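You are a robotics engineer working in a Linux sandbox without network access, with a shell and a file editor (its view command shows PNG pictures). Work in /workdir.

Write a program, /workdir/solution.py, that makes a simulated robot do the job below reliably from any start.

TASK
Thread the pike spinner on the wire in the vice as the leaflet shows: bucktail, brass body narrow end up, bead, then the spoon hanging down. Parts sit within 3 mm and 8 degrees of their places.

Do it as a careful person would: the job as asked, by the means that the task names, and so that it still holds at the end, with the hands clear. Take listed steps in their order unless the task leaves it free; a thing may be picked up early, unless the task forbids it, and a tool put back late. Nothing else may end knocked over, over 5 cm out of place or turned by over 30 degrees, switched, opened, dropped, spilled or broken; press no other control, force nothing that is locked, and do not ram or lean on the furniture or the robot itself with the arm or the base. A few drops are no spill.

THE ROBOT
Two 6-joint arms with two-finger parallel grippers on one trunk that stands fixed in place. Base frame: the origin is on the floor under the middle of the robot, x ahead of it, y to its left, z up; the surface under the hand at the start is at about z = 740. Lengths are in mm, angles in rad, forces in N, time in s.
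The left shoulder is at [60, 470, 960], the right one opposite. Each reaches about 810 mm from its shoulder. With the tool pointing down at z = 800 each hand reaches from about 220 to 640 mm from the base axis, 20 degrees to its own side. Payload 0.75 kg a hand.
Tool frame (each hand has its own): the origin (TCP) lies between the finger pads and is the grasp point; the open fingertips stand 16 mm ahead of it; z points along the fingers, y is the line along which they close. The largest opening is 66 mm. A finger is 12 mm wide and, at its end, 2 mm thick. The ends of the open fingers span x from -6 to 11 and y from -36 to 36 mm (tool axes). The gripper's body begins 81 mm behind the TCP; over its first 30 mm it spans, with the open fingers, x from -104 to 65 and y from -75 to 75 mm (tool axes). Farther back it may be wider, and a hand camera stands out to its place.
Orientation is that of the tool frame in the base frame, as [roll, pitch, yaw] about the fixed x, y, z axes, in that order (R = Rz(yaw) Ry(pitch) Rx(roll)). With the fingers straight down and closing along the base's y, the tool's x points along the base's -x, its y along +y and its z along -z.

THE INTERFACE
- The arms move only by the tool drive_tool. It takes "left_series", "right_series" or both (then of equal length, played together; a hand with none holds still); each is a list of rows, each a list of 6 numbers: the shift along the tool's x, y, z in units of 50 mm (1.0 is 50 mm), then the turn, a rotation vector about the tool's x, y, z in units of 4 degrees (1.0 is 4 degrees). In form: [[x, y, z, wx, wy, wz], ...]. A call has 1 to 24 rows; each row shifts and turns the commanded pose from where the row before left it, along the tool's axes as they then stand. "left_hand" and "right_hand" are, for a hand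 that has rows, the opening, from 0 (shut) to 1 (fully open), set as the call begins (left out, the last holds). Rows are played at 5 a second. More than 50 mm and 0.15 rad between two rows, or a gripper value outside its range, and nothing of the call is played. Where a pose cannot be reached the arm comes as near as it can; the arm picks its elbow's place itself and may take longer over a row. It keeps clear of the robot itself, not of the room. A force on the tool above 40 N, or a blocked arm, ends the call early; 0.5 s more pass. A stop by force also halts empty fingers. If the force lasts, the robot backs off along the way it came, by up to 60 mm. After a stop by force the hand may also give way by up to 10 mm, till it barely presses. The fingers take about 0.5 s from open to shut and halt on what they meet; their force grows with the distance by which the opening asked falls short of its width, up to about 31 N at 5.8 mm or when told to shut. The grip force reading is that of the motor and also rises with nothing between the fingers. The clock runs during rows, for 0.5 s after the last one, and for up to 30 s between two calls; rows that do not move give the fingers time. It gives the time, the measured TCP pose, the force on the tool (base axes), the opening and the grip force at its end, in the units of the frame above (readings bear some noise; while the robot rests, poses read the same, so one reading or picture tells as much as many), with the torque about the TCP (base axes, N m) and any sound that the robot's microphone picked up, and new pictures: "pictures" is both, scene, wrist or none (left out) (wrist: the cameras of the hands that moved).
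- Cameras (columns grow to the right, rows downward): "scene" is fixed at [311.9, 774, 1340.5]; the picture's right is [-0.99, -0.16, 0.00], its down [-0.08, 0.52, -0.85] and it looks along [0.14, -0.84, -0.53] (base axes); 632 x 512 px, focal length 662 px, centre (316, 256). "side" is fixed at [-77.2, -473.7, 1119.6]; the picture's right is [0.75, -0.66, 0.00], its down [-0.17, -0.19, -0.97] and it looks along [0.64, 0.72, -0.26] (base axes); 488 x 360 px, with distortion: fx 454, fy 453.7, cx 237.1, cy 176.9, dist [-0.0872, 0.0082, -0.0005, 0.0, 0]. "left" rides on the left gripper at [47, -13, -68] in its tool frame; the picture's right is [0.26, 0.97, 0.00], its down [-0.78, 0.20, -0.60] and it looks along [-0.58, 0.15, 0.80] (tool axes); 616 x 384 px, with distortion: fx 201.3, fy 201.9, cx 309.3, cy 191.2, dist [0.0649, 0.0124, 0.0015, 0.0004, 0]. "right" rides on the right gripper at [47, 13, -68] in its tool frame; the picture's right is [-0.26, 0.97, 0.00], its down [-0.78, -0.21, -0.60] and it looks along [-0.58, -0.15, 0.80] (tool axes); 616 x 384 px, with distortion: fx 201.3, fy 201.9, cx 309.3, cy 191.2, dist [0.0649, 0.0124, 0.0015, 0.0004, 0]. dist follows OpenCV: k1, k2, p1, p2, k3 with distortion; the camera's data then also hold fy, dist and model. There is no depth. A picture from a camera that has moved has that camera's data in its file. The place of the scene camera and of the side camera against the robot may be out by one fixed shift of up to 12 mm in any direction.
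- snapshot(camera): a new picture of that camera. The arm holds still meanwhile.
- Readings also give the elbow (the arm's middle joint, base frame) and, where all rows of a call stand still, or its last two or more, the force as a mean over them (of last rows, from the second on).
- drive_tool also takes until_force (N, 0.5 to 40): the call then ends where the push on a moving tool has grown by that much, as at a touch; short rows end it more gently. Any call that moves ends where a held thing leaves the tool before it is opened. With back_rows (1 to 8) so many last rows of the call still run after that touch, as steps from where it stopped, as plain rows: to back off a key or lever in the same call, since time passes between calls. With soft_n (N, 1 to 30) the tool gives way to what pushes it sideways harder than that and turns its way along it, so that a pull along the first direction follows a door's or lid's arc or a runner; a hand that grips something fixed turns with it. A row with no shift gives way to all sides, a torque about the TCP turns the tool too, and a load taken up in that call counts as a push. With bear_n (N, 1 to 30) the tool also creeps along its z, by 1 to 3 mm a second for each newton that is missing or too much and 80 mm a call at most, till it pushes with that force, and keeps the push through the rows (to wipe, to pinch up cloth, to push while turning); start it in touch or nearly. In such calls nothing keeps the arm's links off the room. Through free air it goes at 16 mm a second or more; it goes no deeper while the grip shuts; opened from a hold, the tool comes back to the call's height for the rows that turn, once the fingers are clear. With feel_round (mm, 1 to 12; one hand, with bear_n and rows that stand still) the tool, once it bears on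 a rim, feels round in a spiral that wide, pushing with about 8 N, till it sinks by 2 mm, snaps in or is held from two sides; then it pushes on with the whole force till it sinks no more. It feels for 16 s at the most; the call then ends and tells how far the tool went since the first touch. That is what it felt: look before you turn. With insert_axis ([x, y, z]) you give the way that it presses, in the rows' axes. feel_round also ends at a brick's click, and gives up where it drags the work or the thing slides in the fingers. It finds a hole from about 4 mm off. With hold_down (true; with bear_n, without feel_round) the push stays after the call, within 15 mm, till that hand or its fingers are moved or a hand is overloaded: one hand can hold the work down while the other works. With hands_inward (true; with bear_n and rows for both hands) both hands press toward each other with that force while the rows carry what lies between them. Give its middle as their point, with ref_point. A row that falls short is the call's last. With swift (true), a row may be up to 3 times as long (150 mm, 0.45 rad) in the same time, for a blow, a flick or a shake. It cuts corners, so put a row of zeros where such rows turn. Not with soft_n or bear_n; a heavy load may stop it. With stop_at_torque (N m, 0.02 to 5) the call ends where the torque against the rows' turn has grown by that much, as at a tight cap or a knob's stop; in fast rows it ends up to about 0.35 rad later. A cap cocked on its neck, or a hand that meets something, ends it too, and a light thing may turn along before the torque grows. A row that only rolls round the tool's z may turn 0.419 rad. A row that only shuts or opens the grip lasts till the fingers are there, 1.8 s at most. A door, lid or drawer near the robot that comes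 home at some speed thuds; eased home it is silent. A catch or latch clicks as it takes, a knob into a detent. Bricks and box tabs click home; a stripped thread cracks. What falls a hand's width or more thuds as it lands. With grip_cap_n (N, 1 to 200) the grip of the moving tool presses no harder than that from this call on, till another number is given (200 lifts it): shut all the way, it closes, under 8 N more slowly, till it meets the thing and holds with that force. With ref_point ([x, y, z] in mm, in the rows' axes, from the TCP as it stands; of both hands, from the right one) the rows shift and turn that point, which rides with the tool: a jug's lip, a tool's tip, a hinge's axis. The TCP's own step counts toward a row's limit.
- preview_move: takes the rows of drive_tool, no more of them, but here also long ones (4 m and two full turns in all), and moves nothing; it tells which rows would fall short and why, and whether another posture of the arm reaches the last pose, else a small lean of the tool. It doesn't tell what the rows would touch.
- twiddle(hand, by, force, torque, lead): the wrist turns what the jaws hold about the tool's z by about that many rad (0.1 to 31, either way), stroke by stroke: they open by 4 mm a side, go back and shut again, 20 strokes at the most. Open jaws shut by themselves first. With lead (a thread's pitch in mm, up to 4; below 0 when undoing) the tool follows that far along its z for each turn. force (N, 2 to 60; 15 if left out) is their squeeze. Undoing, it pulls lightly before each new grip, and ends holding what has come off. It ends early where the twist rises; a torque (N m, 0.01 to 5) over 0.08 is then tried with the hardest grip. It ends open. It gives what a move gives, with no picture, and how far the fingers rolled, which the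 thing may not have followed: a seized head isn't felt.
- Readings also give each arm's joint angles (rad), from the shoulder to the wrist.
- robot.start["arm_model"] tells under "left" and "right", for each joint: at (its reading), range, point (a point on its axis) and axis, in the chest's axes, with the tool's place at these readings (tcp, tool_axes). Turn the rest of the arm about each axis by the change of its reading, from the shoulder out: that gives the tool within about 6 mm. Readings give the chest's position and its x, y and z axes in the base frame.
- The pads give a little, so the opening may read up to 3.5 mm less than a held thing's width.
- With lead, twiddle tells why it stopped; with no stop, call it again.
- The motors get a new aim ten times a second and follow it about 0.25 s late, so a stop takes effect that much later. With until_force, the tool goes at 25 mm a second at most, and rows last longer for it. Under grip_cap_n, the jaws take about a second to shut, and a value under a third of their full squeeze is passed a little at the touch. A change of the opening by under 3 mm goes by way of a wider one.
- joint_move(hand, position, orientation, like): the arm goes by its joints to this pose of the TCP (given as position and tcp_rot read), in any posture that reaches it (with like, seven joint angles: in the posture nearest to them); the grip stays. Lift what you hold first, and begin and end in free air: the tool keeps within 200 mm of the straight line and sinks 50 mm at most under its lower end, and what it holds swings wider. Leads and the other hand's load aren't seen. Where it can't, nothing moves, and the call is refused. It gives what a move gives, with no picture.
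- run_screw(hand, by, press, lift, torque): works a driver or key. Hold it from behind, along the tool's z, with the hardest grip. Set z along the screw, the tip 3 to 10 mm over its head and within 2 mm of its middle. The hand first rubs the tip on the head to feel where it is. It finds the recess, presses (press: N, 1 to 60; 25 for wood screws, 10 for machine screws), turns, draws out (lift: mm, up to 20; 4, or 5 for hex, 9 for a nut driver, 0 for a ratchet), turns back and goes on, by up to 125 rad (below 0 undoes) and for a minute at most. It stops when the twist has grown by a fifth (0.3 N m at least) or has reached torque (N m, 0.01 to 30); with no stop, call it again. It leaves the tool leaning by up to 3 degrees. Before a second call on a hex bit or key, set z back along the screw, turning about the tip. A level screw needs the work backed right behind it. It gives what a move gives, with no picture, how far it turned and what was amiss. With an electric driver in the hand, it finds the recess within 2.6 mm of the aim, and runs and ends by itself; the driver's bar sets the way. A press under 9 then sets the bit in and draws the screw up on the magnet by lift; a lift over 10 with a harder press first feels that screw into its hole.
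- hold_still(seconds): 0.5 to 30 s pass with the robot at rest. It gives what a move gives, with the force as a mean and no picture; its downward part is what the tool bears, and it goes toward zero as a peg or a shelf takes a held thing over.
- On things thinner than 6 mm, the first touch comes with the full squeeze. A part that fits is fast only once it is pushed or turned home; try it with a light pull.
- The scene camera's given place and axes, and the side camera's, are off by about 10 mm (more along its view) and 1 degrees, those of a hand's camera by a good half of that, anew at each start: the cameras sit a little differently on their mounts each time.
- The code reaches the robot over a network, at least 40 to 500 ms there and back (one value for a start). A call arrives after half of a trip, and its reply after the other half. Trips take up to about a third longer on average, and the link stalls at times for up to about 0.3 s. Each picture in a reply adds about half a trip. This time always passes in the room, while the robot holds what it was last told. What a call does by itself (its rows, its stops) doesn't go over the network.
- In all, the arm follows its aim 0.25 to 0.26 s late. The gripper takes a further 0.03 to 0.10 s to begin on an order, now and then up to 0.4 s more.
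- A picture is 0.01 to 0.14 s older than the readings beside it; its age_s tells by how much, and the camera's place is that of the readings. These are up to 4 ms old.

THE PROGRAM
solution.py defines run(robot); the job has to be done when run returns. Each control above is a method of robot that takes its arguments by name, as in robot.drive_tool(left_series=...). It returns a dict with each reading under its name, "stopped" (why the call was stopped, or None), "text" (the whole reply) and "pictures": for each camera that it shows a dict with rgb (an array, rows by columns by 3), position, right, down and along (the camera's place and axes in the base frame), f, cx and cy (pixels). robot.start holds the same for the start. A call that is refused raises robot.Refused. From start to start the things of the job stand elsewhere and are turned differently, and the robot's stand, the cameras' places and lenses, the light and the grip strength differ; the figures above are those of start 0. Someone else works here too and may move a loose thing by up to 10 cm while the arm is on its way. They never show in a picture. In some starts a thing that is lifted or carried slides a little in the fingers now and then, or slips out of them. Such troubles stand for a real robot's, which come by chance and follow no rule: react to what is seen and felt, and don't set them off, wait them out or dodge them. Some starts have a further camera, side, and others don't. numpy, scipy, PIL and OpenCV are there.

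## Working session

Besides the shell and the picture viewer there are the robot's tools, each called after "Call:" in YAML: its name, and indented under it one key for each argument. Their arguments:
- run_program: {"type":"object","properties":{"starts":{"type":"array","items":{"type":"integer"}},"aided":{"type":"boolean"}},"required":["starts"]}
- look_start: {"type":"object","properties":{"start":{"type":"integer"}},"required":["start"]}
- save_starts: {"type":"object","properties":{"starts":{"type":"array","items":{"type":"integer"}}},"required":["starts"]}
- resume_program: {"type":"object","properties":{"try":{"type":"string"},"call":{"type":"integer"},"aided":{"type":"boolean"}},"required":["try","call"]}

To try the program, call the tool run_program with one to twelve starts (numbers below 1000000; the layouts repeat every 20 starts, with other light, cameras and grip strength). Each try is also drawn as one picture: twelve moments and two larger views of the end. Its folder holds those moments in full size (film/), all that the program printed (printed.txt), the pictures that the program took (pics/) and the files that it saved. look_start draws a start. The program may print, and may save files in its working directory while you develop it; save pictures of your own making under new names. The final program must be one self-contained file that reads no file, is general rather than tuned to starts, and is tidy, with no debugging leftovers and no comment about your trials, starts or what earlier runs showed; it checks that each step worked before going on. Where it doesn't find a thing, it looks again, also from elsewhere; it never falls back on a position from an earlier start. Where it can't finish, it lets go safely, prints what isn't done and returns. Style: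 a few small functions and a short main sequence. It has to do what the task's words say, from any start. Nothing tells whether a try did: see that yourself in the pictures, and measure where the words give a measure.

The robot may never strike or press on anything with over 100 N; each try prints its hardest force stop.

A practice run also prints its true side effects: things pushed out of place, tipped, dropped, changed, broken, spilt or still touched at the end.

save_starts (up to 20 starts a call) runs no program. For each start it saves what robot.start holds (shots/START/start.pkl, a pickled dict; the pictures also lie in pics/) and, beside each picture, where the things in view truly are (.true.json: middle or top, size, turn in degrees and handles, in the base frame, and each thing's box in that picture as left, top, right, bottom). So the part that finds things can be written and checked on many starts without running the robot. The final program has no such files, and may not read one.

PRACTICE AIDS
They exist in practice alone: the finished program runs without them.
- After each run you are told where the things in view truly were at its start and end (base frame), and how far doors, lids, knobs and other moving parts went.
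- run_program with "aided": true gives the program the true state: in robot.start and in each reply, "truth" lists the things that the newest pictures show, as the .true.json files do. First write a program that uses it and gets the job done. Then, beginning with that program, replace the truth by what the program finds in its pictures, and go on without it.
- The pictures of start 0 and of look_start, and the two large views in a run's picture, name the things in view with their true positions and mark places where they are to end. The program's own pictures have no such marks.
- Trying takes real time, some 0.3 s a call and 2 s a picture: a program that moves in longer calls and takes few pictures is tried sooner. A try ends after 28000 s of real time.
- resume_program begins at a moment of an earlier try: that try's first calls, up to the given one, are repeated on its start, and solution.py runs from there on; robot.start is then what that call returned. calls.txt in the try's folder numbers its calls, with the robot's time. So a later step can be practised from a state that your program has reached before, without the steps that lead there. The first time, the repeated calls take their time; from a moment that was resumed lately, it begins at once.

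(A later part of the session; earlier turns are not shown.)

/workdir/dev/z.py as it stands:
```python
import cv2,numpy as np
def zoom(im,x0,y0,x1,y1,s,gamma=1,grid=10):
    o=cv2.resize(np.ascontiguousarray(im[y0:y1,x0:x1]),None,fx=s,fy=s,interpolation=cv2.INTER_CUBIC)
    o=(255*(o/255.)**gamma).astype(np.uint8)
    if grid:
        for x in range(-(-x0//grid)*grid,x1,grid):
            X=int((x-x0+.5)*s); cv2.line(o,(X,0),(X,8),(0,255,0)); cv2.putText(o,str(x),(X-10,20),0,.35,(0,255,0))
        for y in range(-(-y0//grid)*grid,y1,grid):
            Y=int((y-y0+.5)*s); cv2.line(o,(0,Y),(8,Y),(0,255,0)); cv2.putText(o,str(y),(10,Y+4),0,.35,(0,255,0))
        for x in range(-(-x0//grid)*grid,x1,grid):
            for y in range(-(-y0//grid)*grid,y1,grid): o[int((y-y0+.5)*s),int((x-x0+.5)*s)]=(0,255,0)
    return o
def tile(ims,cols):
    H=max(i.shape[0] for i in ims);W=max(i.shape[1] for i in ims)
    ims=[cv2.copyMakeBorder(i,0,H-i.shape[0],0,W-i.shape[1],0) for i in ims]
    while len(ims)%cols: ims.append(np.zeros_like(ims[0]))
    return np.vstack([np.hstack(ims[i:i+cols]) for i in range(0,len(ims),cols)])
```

```bash
cd /workdir; cat src/f_part.py src/g_find.py; ls runs | tail -30
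```

```text
# ---------------------------------------------------------------- the parts' shapes

def turned(profile):
    """Points on a round piece, from pairs of height and radius."""
    angles = np.linspace(0, 2 * np.pi, 28, endpoint=False)
    return np.array([(r * np.cos(a), r * np.sin(a), z) for z, r in profile for a in angles])


def dished(stations):
    """Points on the blade, from its height, half width and the rim's and the back's distance from the bore."""
    return np.array([(back + (rim - back) * t * t, half * t, z) for z, half, rim, back in stations
                     for t in np.linspace(-1, 1, 7)])


PROFILES = {
    "bucktail": [[(-20, 9.4), (-14, 10.7), (-7.3, 11), (-0.5, 10.5), (6.4, 8.8), (12.2, 5.6)],
                 [(12.2, 5.6), (20, 5.6)]],
    "body": [[(-14, 4.4), (-11.5, 6.4), (-8, 7.3), (-2, 7.4), (4, 6.9), (10, 5.4), (14, 3.7)]],
    "bead": [[(7.7 * np.sin(a), 7.7 * np.cos(a)) for a in np.radians(np.linspace(-64, 64, 9))]],
    "spoon": [[(-7, 4.6), (7, 4.6)]],
}
BLADE = [(1, 1.1, 8.6, 9.4), (-5.4, 5.5, 9.8, 12.3), (-13.9, 9.6, 11.3, 15.1), (-23.5, 12.6, 13.2, 18.2),
         (-32, 12.8, 14.9, 18.9), (-39.4, 10.3, 16.5, 18.8), (-44.8, 6.1, 17.7, 19.1), (-48, 0.6, 18.2, 18.4)]
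PIECES = {name: [turned(each) for each in profiles] + [dished(BLADE)] * (name == "spoon")
          for name, profiles in PROFILES.items()}
FACES = {name: [ConvexHull(piece).equations for piece in pieces] for name, pieces in PIECES.items()}
# How each part can rest: the tilt of its bore, its roll about the bore, the height of its origin.
RESTS = {
    "bucktail": [(0, 0, 20), (97, 0, 10.5), (180, 0, 20)],
    "body": [(0, 0, 14), (93, 0, 7.3), (180, 0, 14)],
    "bead": [(0, 0, 7.2)],
    "spoon": [(107, 13, 9.2), (107, -13, 9.2), (62, 166, 7.4), (62, -166, 7.4), (54, 140, 7.4), (54, -140, 7.4)],
}
SPOON_ON_A_STEP = [(128, 0, 8), (90, 0, 9.5), (78, 180, 5.7), (48, 180, 8)]
END_FOR_END = frame(axes=rot_y(np.pi))


def hidden(eye, points, faces, margin):
    """Which points a convex solid, grown by the margin, hides from the eye."""
    start, rate = faces[:, :3] @ eye + faces[:, 3] - margin, (points - eye) @ faces[:, :3].T
    crossing = -start / np.where(np.abs(rate) < 1e-9, 1e-9, rate)
    enter, leave = np.where(rate < 0, crossing, 0).max(1), np.where(rate >= 0, crossing, 1).min(1)
    return enter < np.minimum(leave, 1)


FINGER = np.array([(x, y, FINGERTIP - back) for back in (0, 60) for x in finger_extent(back)[:2]
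                   for y in (0.096 * back, finger_extent(back)[2] - 0.9)])
FINGER_FACES = ConvexHull(FINGER).equations


def finger_frames(tool, width):
    """The two fingers' frames, one of them mirrored."""
    return [tool @ frame([0, side * width / 2, 0], np.diag([1, side, 1])) for side in (-1, 1)]


def behind_fingers(view, points, margin=0.8):
    """Which of the points, given in the camera's frame, some finger hides."""
    covered = np.zeros(len(points), bool)
    for finger in view.fingers:
        covered |= hidden(inverse(finger)[:3, 3], moved(inverse(finger), points), FINGER_FACES, margin)
    return covered


def rim(view, pose, piece, count):
    """Points evenly spread round a convex piece's silhouette, and the outward normals in the picture."""
    pixels = view.project(moved(pose, piece))
    loop = cv2.convexHull(pixels.astype(np.float32), returnPoints=False)[:, 0]
    loop = np.r_[loop, loop[:1]]
    sides = np.diff(pixels[loop], axis=0)
    length = np.r_[0, np.cumsum(np.linalg.norm(sides, axis=1))]
    at = np.interp((np.arange(count) + 0.5) / count * length[-1], length, np.arange(len(loop)))
    k = np.minimum(at.astype(int), len(sides) - 1)
    return piece[loop[k]] + (at - k)[:, None] * (piece[loop[k + 1]] - piece[loop[k]]), unit(sides[k, ::-1] * [1, -1])


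def silhouette(name, count=40, others=()):
    """The outline of a part, as far as neither the fingers nor the other parts hide it."""
    def outline(view, pose):
        eye, kept = inverse(pose)[:3, 3], []
        for k, piece in enumerate(PIECES[name]):
            points, normals = rim(view, pose, piece, count)
            free = ~behind_fingers(view, moved(pose, points))
            for faces in FACES[name][:k] + FACES[name][k + 1:]:
                free &= ~hidden(eye, points, faces, 0.4)
            for other in others:
                free &= ~other.hides(view.pose[:3, 3], moved(view.pose @ pose, points), 0.8)
            kept.append(np.c_[points, normals][free])
        return np.hsplit(np.vstack(kept), [3])
    return outline


class Part:
    """A part and where it is."""

    def __init__(self, name, pose):
        self.name, self.pose = name, pose

    def balls(self):
        """Balls (x, y, z, radius) that enclose it."""
        balls = [(0, 0, z, r + 1) for profile in PROFILES[self.name] for z, r in profile]
        if self.name == "spoon":
            balls += [((edge + back) / 2, y * half, z, 4.5) for z, half, edge, back in BLADE for y in (-0.7, 0, 0.7)]
        balls = np.array(balls)
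        return np.c_[moved(self.pose, balls[:, :3]), balls[:, 3]]

    def hides(self, eye, points, margin):
        """Which points it hides from the eye, when grown by the margin."""
        eye, points = moved(inverse(self.pose), eye), moved(inverse(self.pose), points)
        return np.any([hidden(eye, points, faces, margin) for faces in FACES[self.name]], axis=0)


def stands(pose):
    return abs(pose[2, 2]) > 0.995


def differ(pose, other):
    return pose[:3, 2] @ other[:3, 2] < 0.9 or pose[:3, 0] @ other[:3, 0] < 0.8


def outline_scores(outline, views, pose, shifts):
    """How well the outline matches the views, for each shift of the pose."""
    total = 0
    for view in views:
        points, normals = outline(view, inverse(view.pose) @ pose)
        centre = pose[:3, 3]
        pixels = view.pixels(moved(pose, points)) + (view.pixels(centre + shifts) - view.pixels(centre))[:, None]
        if len(points):
            outside, inside = (sample(view.tone, pixels + offset * normals) for offset in (1.3, -1.3))
            step = np.linalg.norm(outside - inside, axis=2) if inside.ndim == 3 else np.maximum(outside - inside, 0)
            total = total + np.nan_to_num(step / (step + 15)).sum(1) / (len(points) + 5)
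    return total + np.zeros(len(shifts))


def refine(outline, views, pose, spread, play, reaches=(4, 3, 2, 2)):
    """The pose near the given one that fits the outline to the views, and how well it does.

    Each camera may stand beside its reckoned place by about play.
    """
    def placed(x, view):
        k = 6 + 2 * views.index(view)
        return frame([x[k], x[k + 1], 0]) @ inverse(view.pose) @ nudged(pose, x[:3], x[3:6])

    x, share = fit_edges(views, "rgb", outline, placed, np.r_[spread, [play] * 2 * len(views)], reaches, 3)
    return nudged(pose, x[:3], x[3:6]), share


def unshaded(view, name):
    """The view as it is best searched for the part; the body goes by its lack of blue, which leaves out its shadow."""
    if name == "body":
        view, (red, green, blue) = copy(view), np.moveaxis(view.rgb, -1, 0)
        blueness = 200 * (blue + 10) / (red + green + 20)
        view.rgb = view.tone = (blueness + cv2.erode(blueness, cv2.getStructuringElement(cv2.MORPH_CROSS, (3, 3)))) / 2
    return view


def match(name, views, place, reach=9):
    """The part's pose near the place, whichever way it rests, and how well that fits the views.

    The body's ends are much alike, so each of its fits is also tried end for end.
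    """
    def fitted(pose):
        return refine(silhouette(name), views, pose, [3, 3, 0.7] + [0.1 if stands(pose) else 10] * 3, 1)

    views, steps = [unshaded(view, name) for view in views], np.arange(-reach, reach + 0.1, 1.5)
    shifts = plan_grid(steps, steps, 0).reshape(-1, 3)
    options, outline = [], silhouette(name, 24)
    rests = RESTS[name] + SPOON_ON_A_STEP * bool(name == "spoon" and np.ptp(ground(place + 4 * shifts)))
    for (tilt, roll, height), floor in product(rests, set(ground(place + 2 * shifts))):
        for heading in np.radians(range(0, 360, 12) if tilt % 180 else [0]):
            axes = rot_z(heading) @ rot_y(np.radians(tilt)) @ rot_z(np.radians(roll))
            pose = frame([*place[:2], floor + height], axes)
            scores = outline_scores(outline, views, pose, shifts)
            options.append((scores.max(), nudged(pose, shifts[scores.argmax()])))
    tried = []
    for _, pose in sorted(options, key=lambda option: -option[0]):
        if len(tried) < 4 and all(differ(pose, other) for other in tried):
            tried.append(pose)
    fits = [fitted(pose) for pose in tried]
    if name == "body":
        fits += [fitted(pose @ END_FOR_END) for pose, _ in fits]
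    return max(fits, key=lambda fit: fit[1] + outline_scores(outline, views, fit[0], np.zeros((1, 3)))[0] / len(views)
               - 0.15 * (fit[0][2, 2] < -0.9))


# ---------------------------------------------------------------- finding the parts

def ramp(values, low, high):
    return np.clip((values - low) / (high - low), 0, 1)


def likeness(view, name):
    """For each pixel, how much it looks like the part (for the spoon, like its black sleeve), from 0 to 1."""
    spots = plan_grid(np.arange(-100, 101, 5), np.arange(-200, 201, 5), BOARD)
    board = sample(view.rgb, view.pixels(spots)).reshape(-1, 3)
    board = board[board.max(1) > 45]
    white = np.median(board, axis=0) if len(board) > 150 else np.full(3, np.median(view.light))
    red, green, blue = np.moveaxis(np.log((view.rgb + 8) / (white + 8)), -1, 0)
    reddish, yellowish = red - green, green - blue
    if name == "bucktail":
        return ramp(reddish, 0.24, 0.16) * ramp(yellowish, 0.45, 0.7)
    if name == "body":
        return ramp(reddish, 0.16, 0.24) * ramp(yellowish - reddish, 0.25, 0.5) * ramp(yellowish, 0.55, 0.8)
    if name == "bead":
        return ramp(reddish - yellowish, 0.5, 0.9)
    return ramp(red, -0.7, -1.3) * ramp(reddish, 0.4, 0.25) * ramp(yellowish, 0.5, 0.3)


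def evidence(name, views, points):
    """How much the views agree that the part is at each of the points, and how many of them show the point."""
    total, count = 0, 0
    for view in views:
        like = likeness(view, name).astype(np.float32)
        if name == "spoon":
            like -= cv2.morphologyEx(like, cv2.MORPH_OPEN, np.ones((27, 27)))
        for finger in view.fingers:
            corners = cv2.convexHull(view.project(moved(finger, FINGER)).astype(np.int32))
            like[cv2.fillConvexPoly(np.zeros(like.shape, np.uint8), corners, 1) > 0] = np.nan
        seen = sample(like, view.pixels(points))
        seen[np.linalg.norm(points - view.pose[:3, 3], axis=-1) > 2.2 * (view.pose[2, 3] - TABLE) + 20] = np.nan
        total, count = total + np.nan_to_num(seen), count + np.isfinite(seen)
    return total / np.maximum(count + 0.5, 1), count


def spoon_decoys(room):
    """Places and radii of things as dark as the spoon's sleeve: the vice's foot and the bucktail's head."""
    balls = room.loose["bucktail"].balls() if "bucktail" in room.loose else []
    return [((0, 0), FOOT_RADIUS + 5)] + [(ball[:2], 9) for ball in balls]


def sightings(room, name, views):
    """Places where the part may be, the likeliest first; the spoon may also lie unseen on the vice's foot."""
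    far = 410 if name == "spoon" else 500
    points = plan_grid(np.arange(-320, 300, 2), np.arange(-far, far, 2), 0)
    points[..., 2] = ground(points, 4) + 7.5
    score = cv2.blur(evidence(name, views, points)[0].astype(np.float32), (3, 3))
    if name == "spoon":
        score -= 1.5 * cv2.blur(score, (13, 13)) - 0.25 * score
    score[room.behind_leaflet(points) > -3] = 0
    for place, radius in [(POST, 11), ((0, 0), 14)] + spoon_decoys(room) * (name == "spoon"):
        score[np.linalg.norm(points[..., :2] - place, axis=2) < radius] = 0
    places = []
    while len(places) < 4 and score.max() > 0.25:
        peak = points.reshape(-1, 3)[score.argmax()]
        near = np.linalg.norm(points - peak, axis=2) < 22
        places.append(np.average(points[near], axis=0, weights=np.maximum(score[near] - 0.6 * score.max(), 0)))
        score[near] = 0
    if name == "spoon":
        places += [rot_z(angle) @ [33, 0, FOOT + 7.5] for angle in np.radians(range(0, 360, 36))]
    return places


def locate(room, name, views):
    """The part's likeliest pose in the views and how well it fits them; None where nothing looks like it."""
    best = (None, 0)
    for place in sightings(room, name, views):
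        showing = [view for view in views if evidence(name, [view], place[None, None])[1].all()]
        if len(showing) > 1 and best[1] < 0.62:
            showing.sort(key=lambda view: np.linalg.norm(view.pose[:3, 3] - place))
            pose, fit = match(name, showing[:4], place)
            best = max(best, (pose, fit * min(1, 0.4 + 0.2 * len(showing))), key=lambda found: found[1])
    return best


059_start310
059_start315
060_start235
060_start275
060_start295
060_start315
061_start320
061_start321
061_start322
061_start323
061_start324
061_start325
061_start326
061_start327
061_start328
061_start329
061_start330
061_start331
062_start332
062_start333
062_start334
062_start335
062_start336
062_start337
062_start338
062_start339
062_start340
062_start345
062_start347
062_start350
```

```bash
cd /workdir; cat dev/redo.py; cat dev/ends.py; cat dev/lg.sh; cat dev/x13.py; cat build.sh; cat dev/ed.py
```

```text
"""rebuild calibrated views of a plain run from its pics"""
from hook import *
import json,os
class Fake:
    def __init__(s,start): s.start=start
def pic(f):
    j=json.load(open(f[:-3]+'json')); j['rgb']=cv2.imread(f)[...,::-1]; return j
def campose(j): return frame(j['position'],Rotation.from_matrix(np.transpose([j[k] for k in('right','down','along')])).as_matrix())
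def rebuild(run,s):
    start=load(f'/workdir/shots/{s}/start.pkl'); room=Room(Fake(start))
    fs={int(os.path.basename(f).split('_')[0]):f for f in sorted(glob.glob(f'/workdir/runs/{run}_start{s}/pics/*.png'))}; fs.pop(0)
    nom={a.side:inverse(a.chain(a.joints)[2])@campose(start['pictures'][a.side]) for a in room.arms}
    def view(n,width=66):
        a=room.arms['right' in fs[n]]; j=pic(fs[n])
        a.joints=min(a.unchain(campose(j)@inverse(nom[a.side])),key=lambda q:abs(q[3])); a.width=width
        return View(j,a)
    ns=sorted(fs); views=[]
    for a in room.arms:
        mine=[]
        while len(mine)<5 and a.side in fs[ns[0]]: mine.append(view(ns.pop(0)))
        assert fit_mount(a,mine) and fit_arm(a,mine); views+=mine
    room.leaflet=find_leaflet(views)
    return room,view,fs
import sys,glob,json,re,cv2,numpy as np
run=sys.argv[1]
tiles=[]
for d in sorted(sum((glob.glob(f'runs/{r}_start*') for r in sys.argv[1:]),[])):
    fs=sorted(glob.glob(d+'/pics/*.png'),key=lambda f:int(f.split('/')[-1].split('_')[0]))[-2:]
    pair=[]
    for f in sorted(fs,key=lambda f:f.split('_')[-1]):
        im=cv2.imread(f); j=json.load(open(f[:-3]+'json'))
        rgb=im[...,::-1].astype(float)
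        red=(np.log(rgb[...,0]+8)-2*np.log(rgb[...,1]+8)+np.log(rgb[...,2]+8))*(rgb[...,0]>50)
        red=cv2.blur(red,(15,15)); red[:, :220]=0; red[:,400:]=0; red[220:]=0
        y,x=np.unravel_index(red.argmax(),red.shape)
        p=cv2.copyMakeBorder(im,150,150,150,150,cv2.BORDER_CONSTANT)
        c=p[y+150-105:y+150+50,x+150-45:x+150+45][::-1,::-1].copy()
        pair.append(cv2.resize(c,None,fx=2,fy=2,interpolation=cv2.INTER_CUBIC))
    t=pair[0]; cv2.putText(t,d.split('start')[1],(4,18),0,0.6,(0,255,0),2); tiles.append(t)
while len(tiles)%8: tiles.append(tiles[0]*0)
cv2.imwrite('v/ends.png',np.vstack([np.hstack(tiles[i:i+8]) for i in range(0,len(tiles),8)]))
#!/bin/bash
# lg.sh run-glob [regex]
for d in /workdir/runs/$1; do echo "== $(basename $d)"; grep -v checkpoint $d/log.txt | grep -E "${2:-.}" | sed 's/  */ /g; s/\[ /[/g; s/ \]/]/g; s/\. / /g; s/\.\]/]/g' | cut -c1-170; done
from tracer import *
def run(robot):
    robot=traced(robot)
    def where(tag):
        robot.snapshot(camera='scene'); L('BOARD',tag,true('board'),true('vice'),true('bucktail'),robot.last['left_ft_force'],robot.last['right_ft_force'])
    wrap('pull_free',lambda o,room,arm: where('pulled'),lambda room,arm: where('lifted'))
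    wrap('hold_board',lambda o,*a: where('held'),lambda *a: where('lowered'))
    sol.run(robot)
    print(*[true(k)[5:] for k in ORDER+['vice']])
#!/bin/bash
# usage: build.sh [exp.py]  -> dev/sol.py (library); solution.py = wrapper running the experiment, or the plain program
cd /workdir; cat src/[a-z]_*.py > dev/sol.py
if [ -z "$1" ]; then cp dev/sol.py solution.py; else
printf 'import sys\nsys.path.insert(0,"/workdir/dev")\n' > solution.py; cat "$1" >> solution.py; fi
def sub(p,old,new):
    p='/workdir/src/'+p if '/' not in p else p
    s=open(p).read(); assert s.count(old)==1,(p,old,s.count(old)); open(p,'w').write(s.replace(old,new))
def between(p,a,b,new):
    p='/workdir/src/'+p; s=open(p).read(); i=s.index(a); j=s.index(b,i+1) if b else len(s); open(p,'w').write(s[:i]+new+s[j:])
```

```bash
cd /workdir; cat src/j_wire.py src/k_thread.py; ls runs/062_start339 runs/062_start339/pics | head -80; cat runs/062_start339/printed.txt | head -30
```

```text
# ---------------------------------------------------------------- seeing the wire and the part in the hand

def across(view, point):
    """The level direction at right angles to the view's line of sight to the point."""
    return unit(np.cross(point - view.pose[:3, 3], UP))


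def sideways(view, point, reach):
    """A square grid of shifts at right angles to the view's line of sight to the point."""
    side, steps = across(view, point), np.arange(-reach, reach + 0.1, 0.5)
    return plan_grid(steps, steps, 0).reshape(-1, 3) @ [side, unit(np.cross(side, point - view.pose[:3, 3])), UP]


def find_wire(view, tip, reach, part):
    """How far across from tip the view shows the wire, or None where the part covers it or other lines rival it."""
    heights, offsets = np.arange(-42, -3, 0.75), np.arange(-reach - 2, reach + 2.05, 0.1)
    points = tip + heights[:, None, None] * UP + offsets[:, None] * across(view, tip)
    strip = gaussian_filter1d(sample(view.tone, view.pixels(points)), 1, axis=0)
    covered = behind_fingers(view, moved(inverse(view.pose), points.reshape(-1, 3)), 1.5)
    covered |= part.hides(view.pose[:3, 3], 2 * points.reshape(-1, 3) - view.pose[:3, 3], 1.5)
    strip[covered.reshape(strip.shape[:2])] = np.nan
    middle, flanks = strip[:, 20:-20], (strip[:, 4:-36], strip[:, 36:-4])
    ridge = np.minimum(*(np.linalg.norm(middle - flank, axis=2) for flank in flanks))
    shown, offsets = np.isfinite(ridge).sum(0), offsets[20:-20]
    score = gaussian_filter1d(np.nansum(ridge / (ridge + 4), 0) / (shown + 12), 2)
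    score, best = score - np.quantile(score, 0.3), score.argmax()
    away = np.abs(offsets - offsets[best])
    near = np.maximum(score - 0.6 * score[best], 0) * (away < 1.4)
    in_sight = shown[best] > 12 and shown[np.abs(offsets) < reach / 2].min() > 12
    beyond_doubt = score[best] > 0.15 and score[away > 2].max() < 0.7 * score[best]
    return near @ offsets / near.sum() if in_sight and beyond_doubt else None


def fingertips(width, name, hold):
    """The outline of the ends of two fingers that hold a part, as another camera sees them."""
    def outline(view, pose):
        fingers, kept = finger_frames(pose, width), []
        for finger, other in (fingers, fingers[::-1]):
            points, normals = rim(view, finger, FINGER, 120)
            seen, free = moved(finger, points), points[:, 2] > -15
            free &= ~hidden(inverse(other)[:3, 3], moved(inverse(other), seen), FINGER_FACES, -0.9)
            free &= ~Part(name, pose @ hold).hides(np.zeros(3), seen, -0.9)
            kept.append(np.c_[moved(inverse(pose), seen), normals][free])
        return np.hsplit(np.vstack(kept), [3])
    return outline


def find_hand(view, arm, name, hold):
    """Shift the other hand's view so that it shows this hand where it is reckoned to be; returns the shift."""
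    tool = arm.tool()
    shifts = sideways(view, tool[:3, 3], 17)
    fingers = outline_scores(fingertips(arm.width, name, hold), [view], tool, shifts)
    part = outline_scores(silhouette(name), [view], tool @ hold, shifts).reshape(int(len(shifts) ** 0.5), -1)
    scores = fingers + 0.7 * cv2.dilate(part, np.ones((13, 13))).ravel() - 0.0005 * (shifts ** 2).sum(1)
    shift = shifts[scores.argmax()]
    view.pose = nudged(view.pose, -shift)
    view.fingers = view.fingers + finger_frames(inverse(view.pose) @ tool, arm.width)
    return shift


def rough_holds(name, views, tool, hold):
    """The holds that fit the views best: one close to the given hold and one after a long slide."""
    steps = np.arange(-14, 14.1, 0.7)
    sight = unit(hold[:3, 3] - moved(inverse(tool), views[0].pose[:3, 3]))
    slides = np.outer(steps, unit(np.cross(sight, [0, 1, 0])))
    tilts = range(-16, 17, 4) if len(views) > 1 and name != "bead" else [0]
    options, outline = ([], []), silhouette(name)
    for depth, tilt, roll in product(1.2 * np.arange(-13, 9), tilts, range(-28, 29, 7) if name == "spoon" else [0]):
        centred = depth * sight * [1, 0, 1] - [0, hold[1, 3], 0]
        guess = nudged(hold, centred, [0, tilt, 0]) @ frame(axes=rot_about([0, 0, roll]))
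        scores = outline_scores(outline, views, tool @ guess, slides @ tool[:3, :3].T)
        scores -= (tilt / 60) ** 2 + (roll / 150) ** 2
        for kept, doubt in zip(options, (1, 0.05)):
            weighed = scores - doubt * (0.002 * steps ** 2 + 0.004 * depth ** 2)
            kept.append((weighed.max(), nudged(guess, slides[weighed.argmax()])))
    return [max(kept, key=lambda option: option[0])[1] for kept in options]


def fit_hold(name, views, tool, hold):
    """How the part sits in the hand, from the hand's own view and maybe the other hand's; and how well that fits."""
    def fitted(pose):
        def placed(x, view):
            return inverse(view.pose) @ nudged(pose, x[:3] + x[6] * UP * views.index(view), x[3:6])

        spread = np.repeat([0.5, 0.01 if name == "bead" else 2, 0.5], [3, 3, 1])
        x, share = fit_edges(views, "rgb", silhouette(name, 60), placed, spread, (3, 2, 2), 3)
        return inverse(tool) @ nudged(pose, x[:3], x[3:6]), share

    fits = [fitted(tool @ guess) for guess in (hold, *rough_holds(name, views, tool, hold))]
    return fits[np.argmax([fit - doubt for (_, fit), doubt in zip(fits, (0, 0.05 / len(views), 0.12))])]


# ---------------------------------------------------------------- threading

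class Aim:
    """A held part and the wire's tip, both as the holding arm has to reckon with them."""

    def __init__(self, grasp):
        self.name, self.grasp, self.arm = grasp.name, grasp, grasp.arm
        self.tip, self.sightings = WIRE_TOP * UP, {}

    def part(self):
        return Part(self.name, self.arm.tool() @ self.grasp.hold)

    def mouth(self):
        """Where the lower end of the part's bore is, from the wire's tip."""
        return moved(self.part().pose, [0, 0, -HALF_LENGTH[self.name]]) - self.tip

    def tool(self, gap, beside=(0, 0)):
        """The tool pose that holds the part upright, with its lower end so far above the tip."""
        axes = rot_z(np.radians(spin_for(self.grasp.hold, self.grasp.heading)))
        return self.grasp.tool_for(frame(self.tip + [*beside, HALF_LENGTH[self.name] + gap], axes))

    def note_wire(self, view, key, reach):
        """Correct the tip's place by where the view shows the wire; tells whether that bears out what was known."""
        top = self.tip + min(0, self.mouth()[2]) * UP
        offset = find_wire(view, top, reach, self.part())
        if offset is None:
            return False
        normal = across(view, top)
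        self.sightings[key] = (normal, normal @ top + offset)
        normals, places = map(np.array, zip(*self.sightings.values()))
        self.tip = self.tip + np.linalg.lstsq(normals, places - normals @ self.tip, rcond=0.1)[0]
        return abs(offset) < 4

    def note_hold(self, views):
        hold, fit = fit_hold(self.name, views, self.arm.tool(), self.grasp.hold)
        if fit < 0.3 + 0.07 * len(views) or not self.grasp.holds():
            raise Trouble(f"the {self.name} does not sit in the fingers as it should")
        self.grasp.hold = hold

    def sight_alone(self):
        """See the part and the wire with the holding hand's camera, stepping aside if the part covers the wire."""
        for step in (0, 32, -32, 44, -44, 20, -20):
            self.arm.go(nudged(self.tool(16 - abs(step) / 2.5), step * (self.tool(16) @ self.grasp.hold)[:3, 1]))
            view = self.arm.look()
            if step == 0:
                self.note_hold([view])
            seen = self.note_wire(view, "own", 9)
            self.arm.go(self.tool(16))
            if seen:
                return
        raise Shifted("the wire is not to be seen")

    def sight(self, watcher, reach=4):
        """See the part and the wire with both hands' cameras; tells whether the watcher saw the wire as expected."""
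        own, other = self.arm.look(), watcher.look()
        self.tip[2] = WIRE_TOP - find_hand(other, self.arm, self.name, self.grasp.hold)[2] / 2
        self.note_hold([own, other])
        self.note_wire(own, "own", 4)
        return self.note_wire(other, "other", reach)


def watch(room, aim):
    """Bring the other hand to a side from which its camera sees the wire; returns that arm."""
    watcher = room.other(aim.arm)
    for turn in (90, 72, 108, 81):
        heading = aim.grasp.heading + turn * watcher.sign
        travel(room, watcher, viewpoint(room, watcher, aim.tip + 5 * UP, 140, heading, 85, 20), 20)
        if aim.sight(watcher, 9):
            return watcher
    raise Shifted("the wire is not to be seen from the side")


def slip_on(aim, watcher, beside):
    """Try to bring the part down over the wire's tip; tells whether the wire is then in its bore."""
    arm = aim.arm
    for _ in range(3):
        arm.go(aim.tool(8, beside))
        if np.linalg.norm(arm.go(aim.tool(3.5, beside), pace=3)[:2]) < 1:
            break
    for gap in (-7, -16):
        if arm.go(aim.tool(gap, beside), pace=2.5)[2] < (-5 if gap < -10 else -6):
            return False
    aim.sight(watcher)
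    return aim.mouth()[2] < -10 and np.linalg.norm(aim.mouth()[:2]) < 3.1


def lower(aim):
    """Slide the part down the wire till just above its seat, giving way to where the wire guides it."""
    bottom = SEAT[aim.name] + 2 - HALF_LENGTH[aim.name] - WIRE_TOP
    for gap in np.linspace(aim.mouth()[2], bottom, int((aim.mouth()[2] - bottom) / 18) + 2)[1:]:
        aim.tip[:2] += 0.4 * aim.mouth()[:2]
        if aim.arm.go(aim.tool(gap), pace=4)[2] < -9 and gap > bottom + 5:
            raise Trouble(f"the {aim.name} sticks on the wire")


def lift_off(grasp):
    """Take a part that is held on or next to the wire up clear of it."""
    x, y, z = (grasp.arm.tool() @ grasp.hold)[:3, 3]
    if np.hypot(x, y) < 25 and z > SEAT[grasp.name] - 10:
        for _ in np.arange(z, WIRE_TOP + HALF_LENGTH[grasp.name] + ARRIVAL[grasp.name] - 8, 15):
            grasp.arm.go(nudged(grasp.arm.tool(), 15 * UP), pace=5)


def thread(room, grasp):
    """Take the held part over the wire's tip and down to its seat."""
    arm, aim = grasp.arm, Aim(grasp)
    travel(room, arm, arm.nearest(aim.tool(ARRIVAL[grasp.name]), grasp.arrival), 20)
    aim.sight_alone()
    watcher = watch(room, aim)
    for ahead, left in ((0, 0), (0, 0), (1.7, 0), (-1.7, 0), (0, 1.7), (0, -1.7)):
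        arm.go(aim.tool(10))
        aim.sight(watcher)
        if slip_on(aim, watcher, rot_z(np.radians(grasp.heading))[:2, :2] @ [ahead, left]):
            park(room, watcher)
            return lower(aim)
        arm.go(nudged(arm.tool(), (8 - aim.mouth()[2]) * UP), pace=5)
    raise Trouble(f"the {grasp.name} does not go on the wire")


runs/062_start339:
calls.txt
film
film.png
pics
printed.txt
solution.py

runs/062_start339/pics:
000_left.json
000_left.png
000_right.json
000_right.png
000_scene.json
000_scene.png
000_side.json
000_side.png
011_left.json
011_left.png
014_left.json
014_left.png
018_left.json
018_left.png
022_left.json
022_left.png
025_left.json
025_left.png
032_right.json
032_right.png
036_right.json
036_right.png
039_right.json
039_right.png
043_right.json
043_right.png
047_right.json
047_right.png
053_left.json
053_left.png
057_left.json
057_left.png
061_left.json
061_left.png
065_left.json
065_left.png
070_left.json
070_left.png
086_left.json
086_left.png
091_left.json
091_left.png
092_right.json
092_right.png
094_left.json
094_left.png
095_right.json
095_right.png
101_left.json
101_left.png
102_right.json
102_right.png
122_left.json
122_left.png
128_right.json
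128_right.png
134_left.json
134_left.png
137_left.json
137_left.png
140_left.json
140_left.png
144_left.json
144_left.png
148_left.json
148_left.png
163_left.json
163_left.png
169_right.json
169_right.png
175_left.json
Trying again: the left hand stopped: stopped in row 11 (left hand): the held thing left the tool; the commanded pose is now the measured one.
Trying again: the body lies where no hand can take it.
Trying again: the body lies where no hand can take it.
Trying again: the body lies where no hand can take it.
Trying again: the body lies where no hand can take it.
Trying again: the body lies where no hand can take it.
Trying again: the body lies where no hand can take it.
Trying again: the body lies where no hand can take it.
Trying again: the body lies where no hand can take it.
Trying again: the body lies where no hand can take it.
Trying again: the body lies where no hand can take it.
Trying again: the body lies where no hand can take it.
Not done: threading the body, threading the bead, threading the spoon, turning the blade to the right; the body did not go on the wire.
```

```bash
cd /workdir; python -c "
import cv2,numpy as np,glob
ims=[cv2.imread(glob.glob(f'runs/062_start339/pics/{n}_*.png')[0]) for n in (213,216,219)]
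out=np.hstack([cv2.resize(i[60:260,190:430],None,fx=2.2,fy=2.2,interpolation=cv2.INTER_CUBIC) for i in ims])
cv2.imwrite('v/c339.png',out)"; cat dev/hook.py; cat dev/tracer.py; ls dev
```

```text
import sol,pickle,time,numpy as np
from sol import *
np.set_printoptions(precision=2, suppress=True, linewidth=170)
class Rec:
    """records truth and counts calls"""
    def __init__(s,robot): s.robot=robot; s.Refused=robot.Refused; s.start=robot.start; s.truth={}; s.n=0; s.last=robot.start; s.note(robot.start)
    def note(s,r):
        for t in r.get('truth') or []: s.truth[t['name'].split()[-1]]=t
        if 'time' in r: s.last=r
        if r.get('stopped'): log(s.n,'STOP',r['stopped'])
    def __getattr__(s,k):
        f=getattr(s.robot,k)
        def g(**a):
            try: r=f(**a)
            except s.Refused as e: log('REFUSED',k,e); raise
            s.n+=1; s.note(r); return r
        return g
def slim(v):
    v=copy(v); v.__dict__={k:x for k,x in v.__dict__.items() if k in('rgb','focal','centre','dist','pose','joints','tool','width','hands')}; v.rgb=v.rgb.astype(np.float16); return v
def fat(v): v.rgb=v.rgb.astype(np.float32); return v
def armstate(a): return {k:v for k,v in a.__dict__.items() if k!='robot'}
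def mkarm(d,robot=None):
    a=Arm.__new__(Arm); a.__dict__.update(d); a.robot=robot; return a
def save(name,o): pickle.dump(o,open(name,'wb'))
def load(name): return pickle.load(open(name,'rb'))
import builtins
def log(*a):
    with open('log.txt','a') as f: builtins.print(*a,file=f)
def rel(robot,k):
    return np.array(robot.truth[k]['centre'])-np.array(robot.start_vice)*[1,1,0]
import glob,cv2
from z import tile
def data(s):
    d=load(glob.glob(f'/workdir/runs/01[01]_start{s}/cal.pkl')[0])
    for v in d['views']+sum(d['close'].values(),[]): fat(v)
    from truth import truth
    d['t0']=truth(s)
    for k in('t0','truth'):
        for t in d[k].values(): t['p']=np.array(t['centre'])-np.array(d['vice'])*[1,1,0]
    return d
class Crop:
    """virtual upright camera centred on T"""
    def __init__(s,v,T,mm=.2,size=(300,300),gamma=.8):
        s.v,s.T,s.mm,s.size=v,np.array(T,float),mm,size
        s.c=v.pose[:3,3]; s.z=unit(s.T-s.c); s.x=unit(np.cross(s.z,UP)); s.y=np.cross(s.z,s.x); s.d=np.linalg.norm(s.T-s.c)
        a,b=np.meshgrid((np.arange(size[0])-size[0]/2)*mm,(np.arange(size[1])-size[1]/2)*mm)
        g=v.pixels(s.T+a[...,None]*s.x+b[...,None]*s.y).astype(np.float32)
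        s.im=(255*np.clip(cv2.remap(np.ascontiguousarray(v.rgb[...,::-1]),g,None,cv2.INTER_CUBIC)/255,0,1)**gamma).astype(np.uint8)
    def uv(s,P):
        X=np.atleast_2d(P)-s.c; return np.c_[X@s.x,X@s.y]/(X@s.z)[:,None]*s.d/s.mm+np.array(s.size)/2
    def dots(s,P,col=(0,255,0),r=0):
        for u in s.uv(P):
            if r: cv2.circle(s.im,(int(round(u[0])),int(round(u[1]))),r,col,-1)
            else: cv2.rectangle(s.im,(int(u[0]),int(u[1])),(int(u[0])+1,int(u[1])+1),col,-1)
        return s
    def text(s,t): cv2.putText(s.im,str(t),(3,12),0,.42,(0,255,255)); return s
    def ticks(s,st=5):
        H,W=s.im.shape[:2]
        for k in np.arange(-100,101,st):
            x=int(W/2+k/s.mm); y=int(H/2+k/s.mm); L=12 if k==0 else 5
            cv2.line(s.im,(x,H),(x,H-L),(0,255,0)); cv2.line(s.im,(0,y),(L,y),(0,255,0))
        return s
def show(cs,cols,name='a'): cv2.imwrite(f'/workdir/v/{name}.png',tile([c.im if hasattr(c,'im') else c for c in cs],cols))
def closeviews(d,k):
    for v in d['close'][k]:
        v.mount=inverse(v.tool)@v.pose; v.fingers=finger_frames(inverse(v.mount),66)
    return d['close'][k]
def draw(name,v,pose,mm=.25,size=(260,240),at=None):
    P,n=silhouette(name)(v,inverse(v.pose)@pose)
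    return Crop(v,moved(pose,[6,0,-18] if name=='spoon' else [0,0,0]) if at is None else at,mm,size).dots(moved(pose,P))
def angles(T): return np.array([bearing(T[:3,2]),np.degrees(np.arccos(np.clip(T[2,2],-1,1))),np.degrees(np.arctan2(T[2,1],-T[2,0]))]).round()
def dataroom(d):
    arms=[mkarm(a) for a in d['arms']]; room=Room.__new__(Room); room.arms=arms; room.loose={}; room.balks=[]; room.leaflet=d['leaflet']
    for a in arms: a.held=None
    for v in d['views']: v.fingers=[]
    for v in d['views'][:-1]:
        a=min(arms,key=lambda a:np.abs(a.tool(v.joints)@a.mount-v.pose).max()); v.fingers=finger_frames(inverse(a.mount),66)
    return room

def lean(v):
    v.__dict__={k:x for k,x in v.__dict__.items() if k not in('tone','warmth','light')}; return v
def checkpoint(robot,room,name,**more):
    rs=[a.robot for a in room.arms]
    for a in room.arms: a.robot=None
    room.robot=None
    save(f'ck_{name}.pkl',dict(room=room,n=robot.n,time=robot.last['time'],vice=robot.start_vice,**more))
    for a,r in zip(room.arms,rs): a.robot=room.robot=r
    log('checkpoint',name,robot.n,robot.last['time'])
def restore(robot,path):
    d=load(path); robot=Rec(robot); robot.n=d['n']; robot.start_vice=d['vice']
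    for a in d['room'].arms: a.robot=d['room'].robot=robot; a.read(robot.start)
    return robot,d['room'],d

def find_checkpoint(robot,pattern):
    def off(f):
        d=load(f); return sum(np.abs(a.joints-np.delete(robot.start[a.side+'_joint angles'],2)).sum() for a in d['room'].arms)+abs(d['time']-robot.start['time'])/100
    f=min(glob.glob(f'/workdir/runs/{pattern}/ck_*.pkl'),key=off); print(f,round(off(f),3)); return restore(robot,f)
from hook import *
import traceback
S={}
def true(k):
    r=S['robot']
    if k not in r.truth or r.start_vice is None: return ''
    t=r.truth[k]; return f"true {rel(r,k)} y{t['yaw']:.0f} t{t['tilt']}"
def pp(T): return f'{T[:3,3].round(1)} {angles(T)}'
def dump(kind,o):
    n=S['robot'].n; save(f'd_{kind}_{n}.pkl',o)
def slimv(v):
    v=lean(copy(v)); v.rgb=v.rgb.astype(np.float16); return v
def wrap(name,after=None,before=None,owner=sol):
    f=getattr(owner,name); f=getattr(f,'orig',f)
    def g(*a,**k):
        if before: before(*a,**k)
        o=f(*a,**k)
        if after: after(o,*a,**k)
        return o
    g.orig=f; setattr(owner,name,g)
def L(*a): log(S['robot'].n,*a)
def install(robot):
    S['robot']=robot
    wrap('attempt',before=lambda room,name,p: checkpoint(robot,room,f'{robot.n}',k=name))
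    wrap('turn_spoon',before=lambda room,yaw: checkpoint(robot,room,f'{robot.n}',k='turn',yaw=yaw))
    wrap('shove',lambda o,room,part,*a: L('shoved to',pp(part.pose),true(part.name)))
    wrap('survey',lambda o,room,v,names,least=0: L('survey',*[f'{k} {room.loose[k].pose[:3,3].round()}' for k in room.loose]))
    def m(o,name,views,place,reach=9):
        if traceback.extract_stack()[-3].name=='inspect':
            L('match',name,len(views),round(o[1],2),pp(o[0]),true(name))
            if o[1]<.7: dump('match',(name,[slimv(v) for v in views],place,o))
    wrap('match',m)
    def rf(o,outline,views,pose,*a):
        if traceback.extract_stack()[-3].name=='recheck': S['rf']=round(o[1],2)
    wrap('refine',rf)
    def us(v,name):
        if traceback.extract_stack()[-3].name=='recheck' and name in('body','bead'): dump('re',(name,slimv(v),S['P0'],S['reach']))
    wrap('unshaded',before=us)
    wrap('recheck',lambda o,arm,part,reach: L('  recheck',part.name,S['rf'],(part.pose[:3,3]-S['p0']).round(1)),lambda arm,part,reach: S.update(p0=part.pose[:3,3].copy(),P0=part.pose.copy(),reach=reach))
    def fb(o,room,arm,c,views): L('bore',pp(o))
    wrap('find_bore',fb)
    wrap('relay',lambda o,room,part: L('relay',o and (o[0].arm.side,o[0].width,pp(o[1]))))
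    wrap('pick',lambda o,room,part,g: L('  picked w',g.arm.width,'hold',g.hold[:3,3]),lambda room,part,g: L('pick',g.name,g.arm.side,round(g.cost,1),'hold',g.hold[:3,3],g.hold[:3,2],'heading',g.heading and round(g.heading)))
    wrap('set_down',lambda o,room,g,pose: L('set down',pp(pose)))
    wrap('sight',lambda o,a,w,r=4: L('    sight' if o else '    SIGHT','tip',a.tip.round(1),'mouth',a.mouth().round(1),'hold',a.grasp.hold[:3,3].round(1),S['shares'],true(a.name)),owner=Aim)
    def fh(o,name,views,tool,hold):
        S['shares']=round(o[1],2); S['pend']=(name,[slimv(v) for v in views],tool,hold,o,true(name)); dump('hold',S['pend'])
        if len(views)==1: L('    alone',o[0][:3,3].round(1),S['shares'])
    wrap('fit_hold',fh)
    wrap('lower',lambda o,a: L('  lowered',(a.part().pose[:3,3]-a.tip+[0,0,942]).round(1),robot.last[a.arm.side+'_ft_force']))
    wrap('swivel',lambda o,g,t: L('  swivel',g.arm.side,np.round(t[:1]+t[-1:]),'w',g.arm.width,'at',pp(g.arm.tool()@g.hold),'yaw',round(bearing((g.arm.tool()@g.hold)[:3,0]))))
    wrap('sleeve_grasp',lambda o,room,yaw: L('sleeve',o[0].arm.side,o[0].hold[:3,2],round(bearing(inverse(o[0].hold)[:3,2]))))
    def al(o,v,parts):
        if traceback.extract_stack()[-3].name=='turn_spoon': L('    align',round(o[0],2),o[1].round(1))
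    wrap('stack_shift',al)
    def seat(o,name,views):
        L('seat',name,len(views),round(o[1],2),pp(o[0]),'yaw',round(bearing(o[0][:3,0])),true(name),'vice',true('vice')); dump('seat',(name,[slimv(v) for v in views],o,robot.truth.get(name)))
    wrap('fit_on_seat',seat)
    def pr(*a): L('PRINT',*a); builtins.print(robot.n,*[str(x)[:110] for x in a])
    sol.print=pr
def traced(robot):
    robot=Rec(robot); robot.start_vice=robot.truth['vice']['centre'] if 'vice' in robot.truth else None
    install(robot); return robot
__pycache__
bf.py
cal.pkl
cal4.py
cam.py
crops.py
ed.py
em.py
ends.py
ex.py
ff.pkl
ff.py
hook.py
kin.py
ld.py
lg.sh
m.py
old_sol.py
par.sh
pics.py
plain_v1.py
plain_v2.py
plain_v3.py
plain_v4.py
plain_v5.py
plot.py
poses_bead.pkl
poses_body.pkl
poses_bucktail.pkl
poses_spoon.pkl
redo.py
rv.py
s279.pkl
shapefit.py
sheet.py
sol.py
sol_v4.py
t1.py
t10.py
t11.py
t12.py
t13.py
t14.py
t15.py
t16.py
t17.py
t18.py
t19.py
t2.py
t20.py
t21.py
t22.py
t23.py
t24.py
t25.py
t26.py
t27.py
t28.py
t29.py
t3.py
t30.py
t31.py
t32.py
t33.py
t34.py
t35.py
t36.py
t37.py
t38.py
t39.py
t4.py
t40.py
t41.py
t42.py
t43.py
t44.py
t45.py
t46.py
t5.py
t50.py
t51.py
t51.txt
t52.py
t53.py
t54.py
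t55.py
t56.py
t57.py
t58.py
t59.py
t6.py
t60.py
t61.py
t62.py
t63.py
t64.py
t65.py
t66.py
t67.py
t68.py
t69.py
t7.py
t70.py
t71.py
t72.py
t73.py
t74.py
t8.py
t80.py
t81.py
t82.py
t83.py
t84.py
t85.py
t86.py
t9.py
tracer.py
truth.py
x1.py
x10.py
x11.py
x12.py
x13.py
x2.py
x3.py
x4.py
x5.py
x6.py
x7.py
x8.py
x9.py
z.py
```

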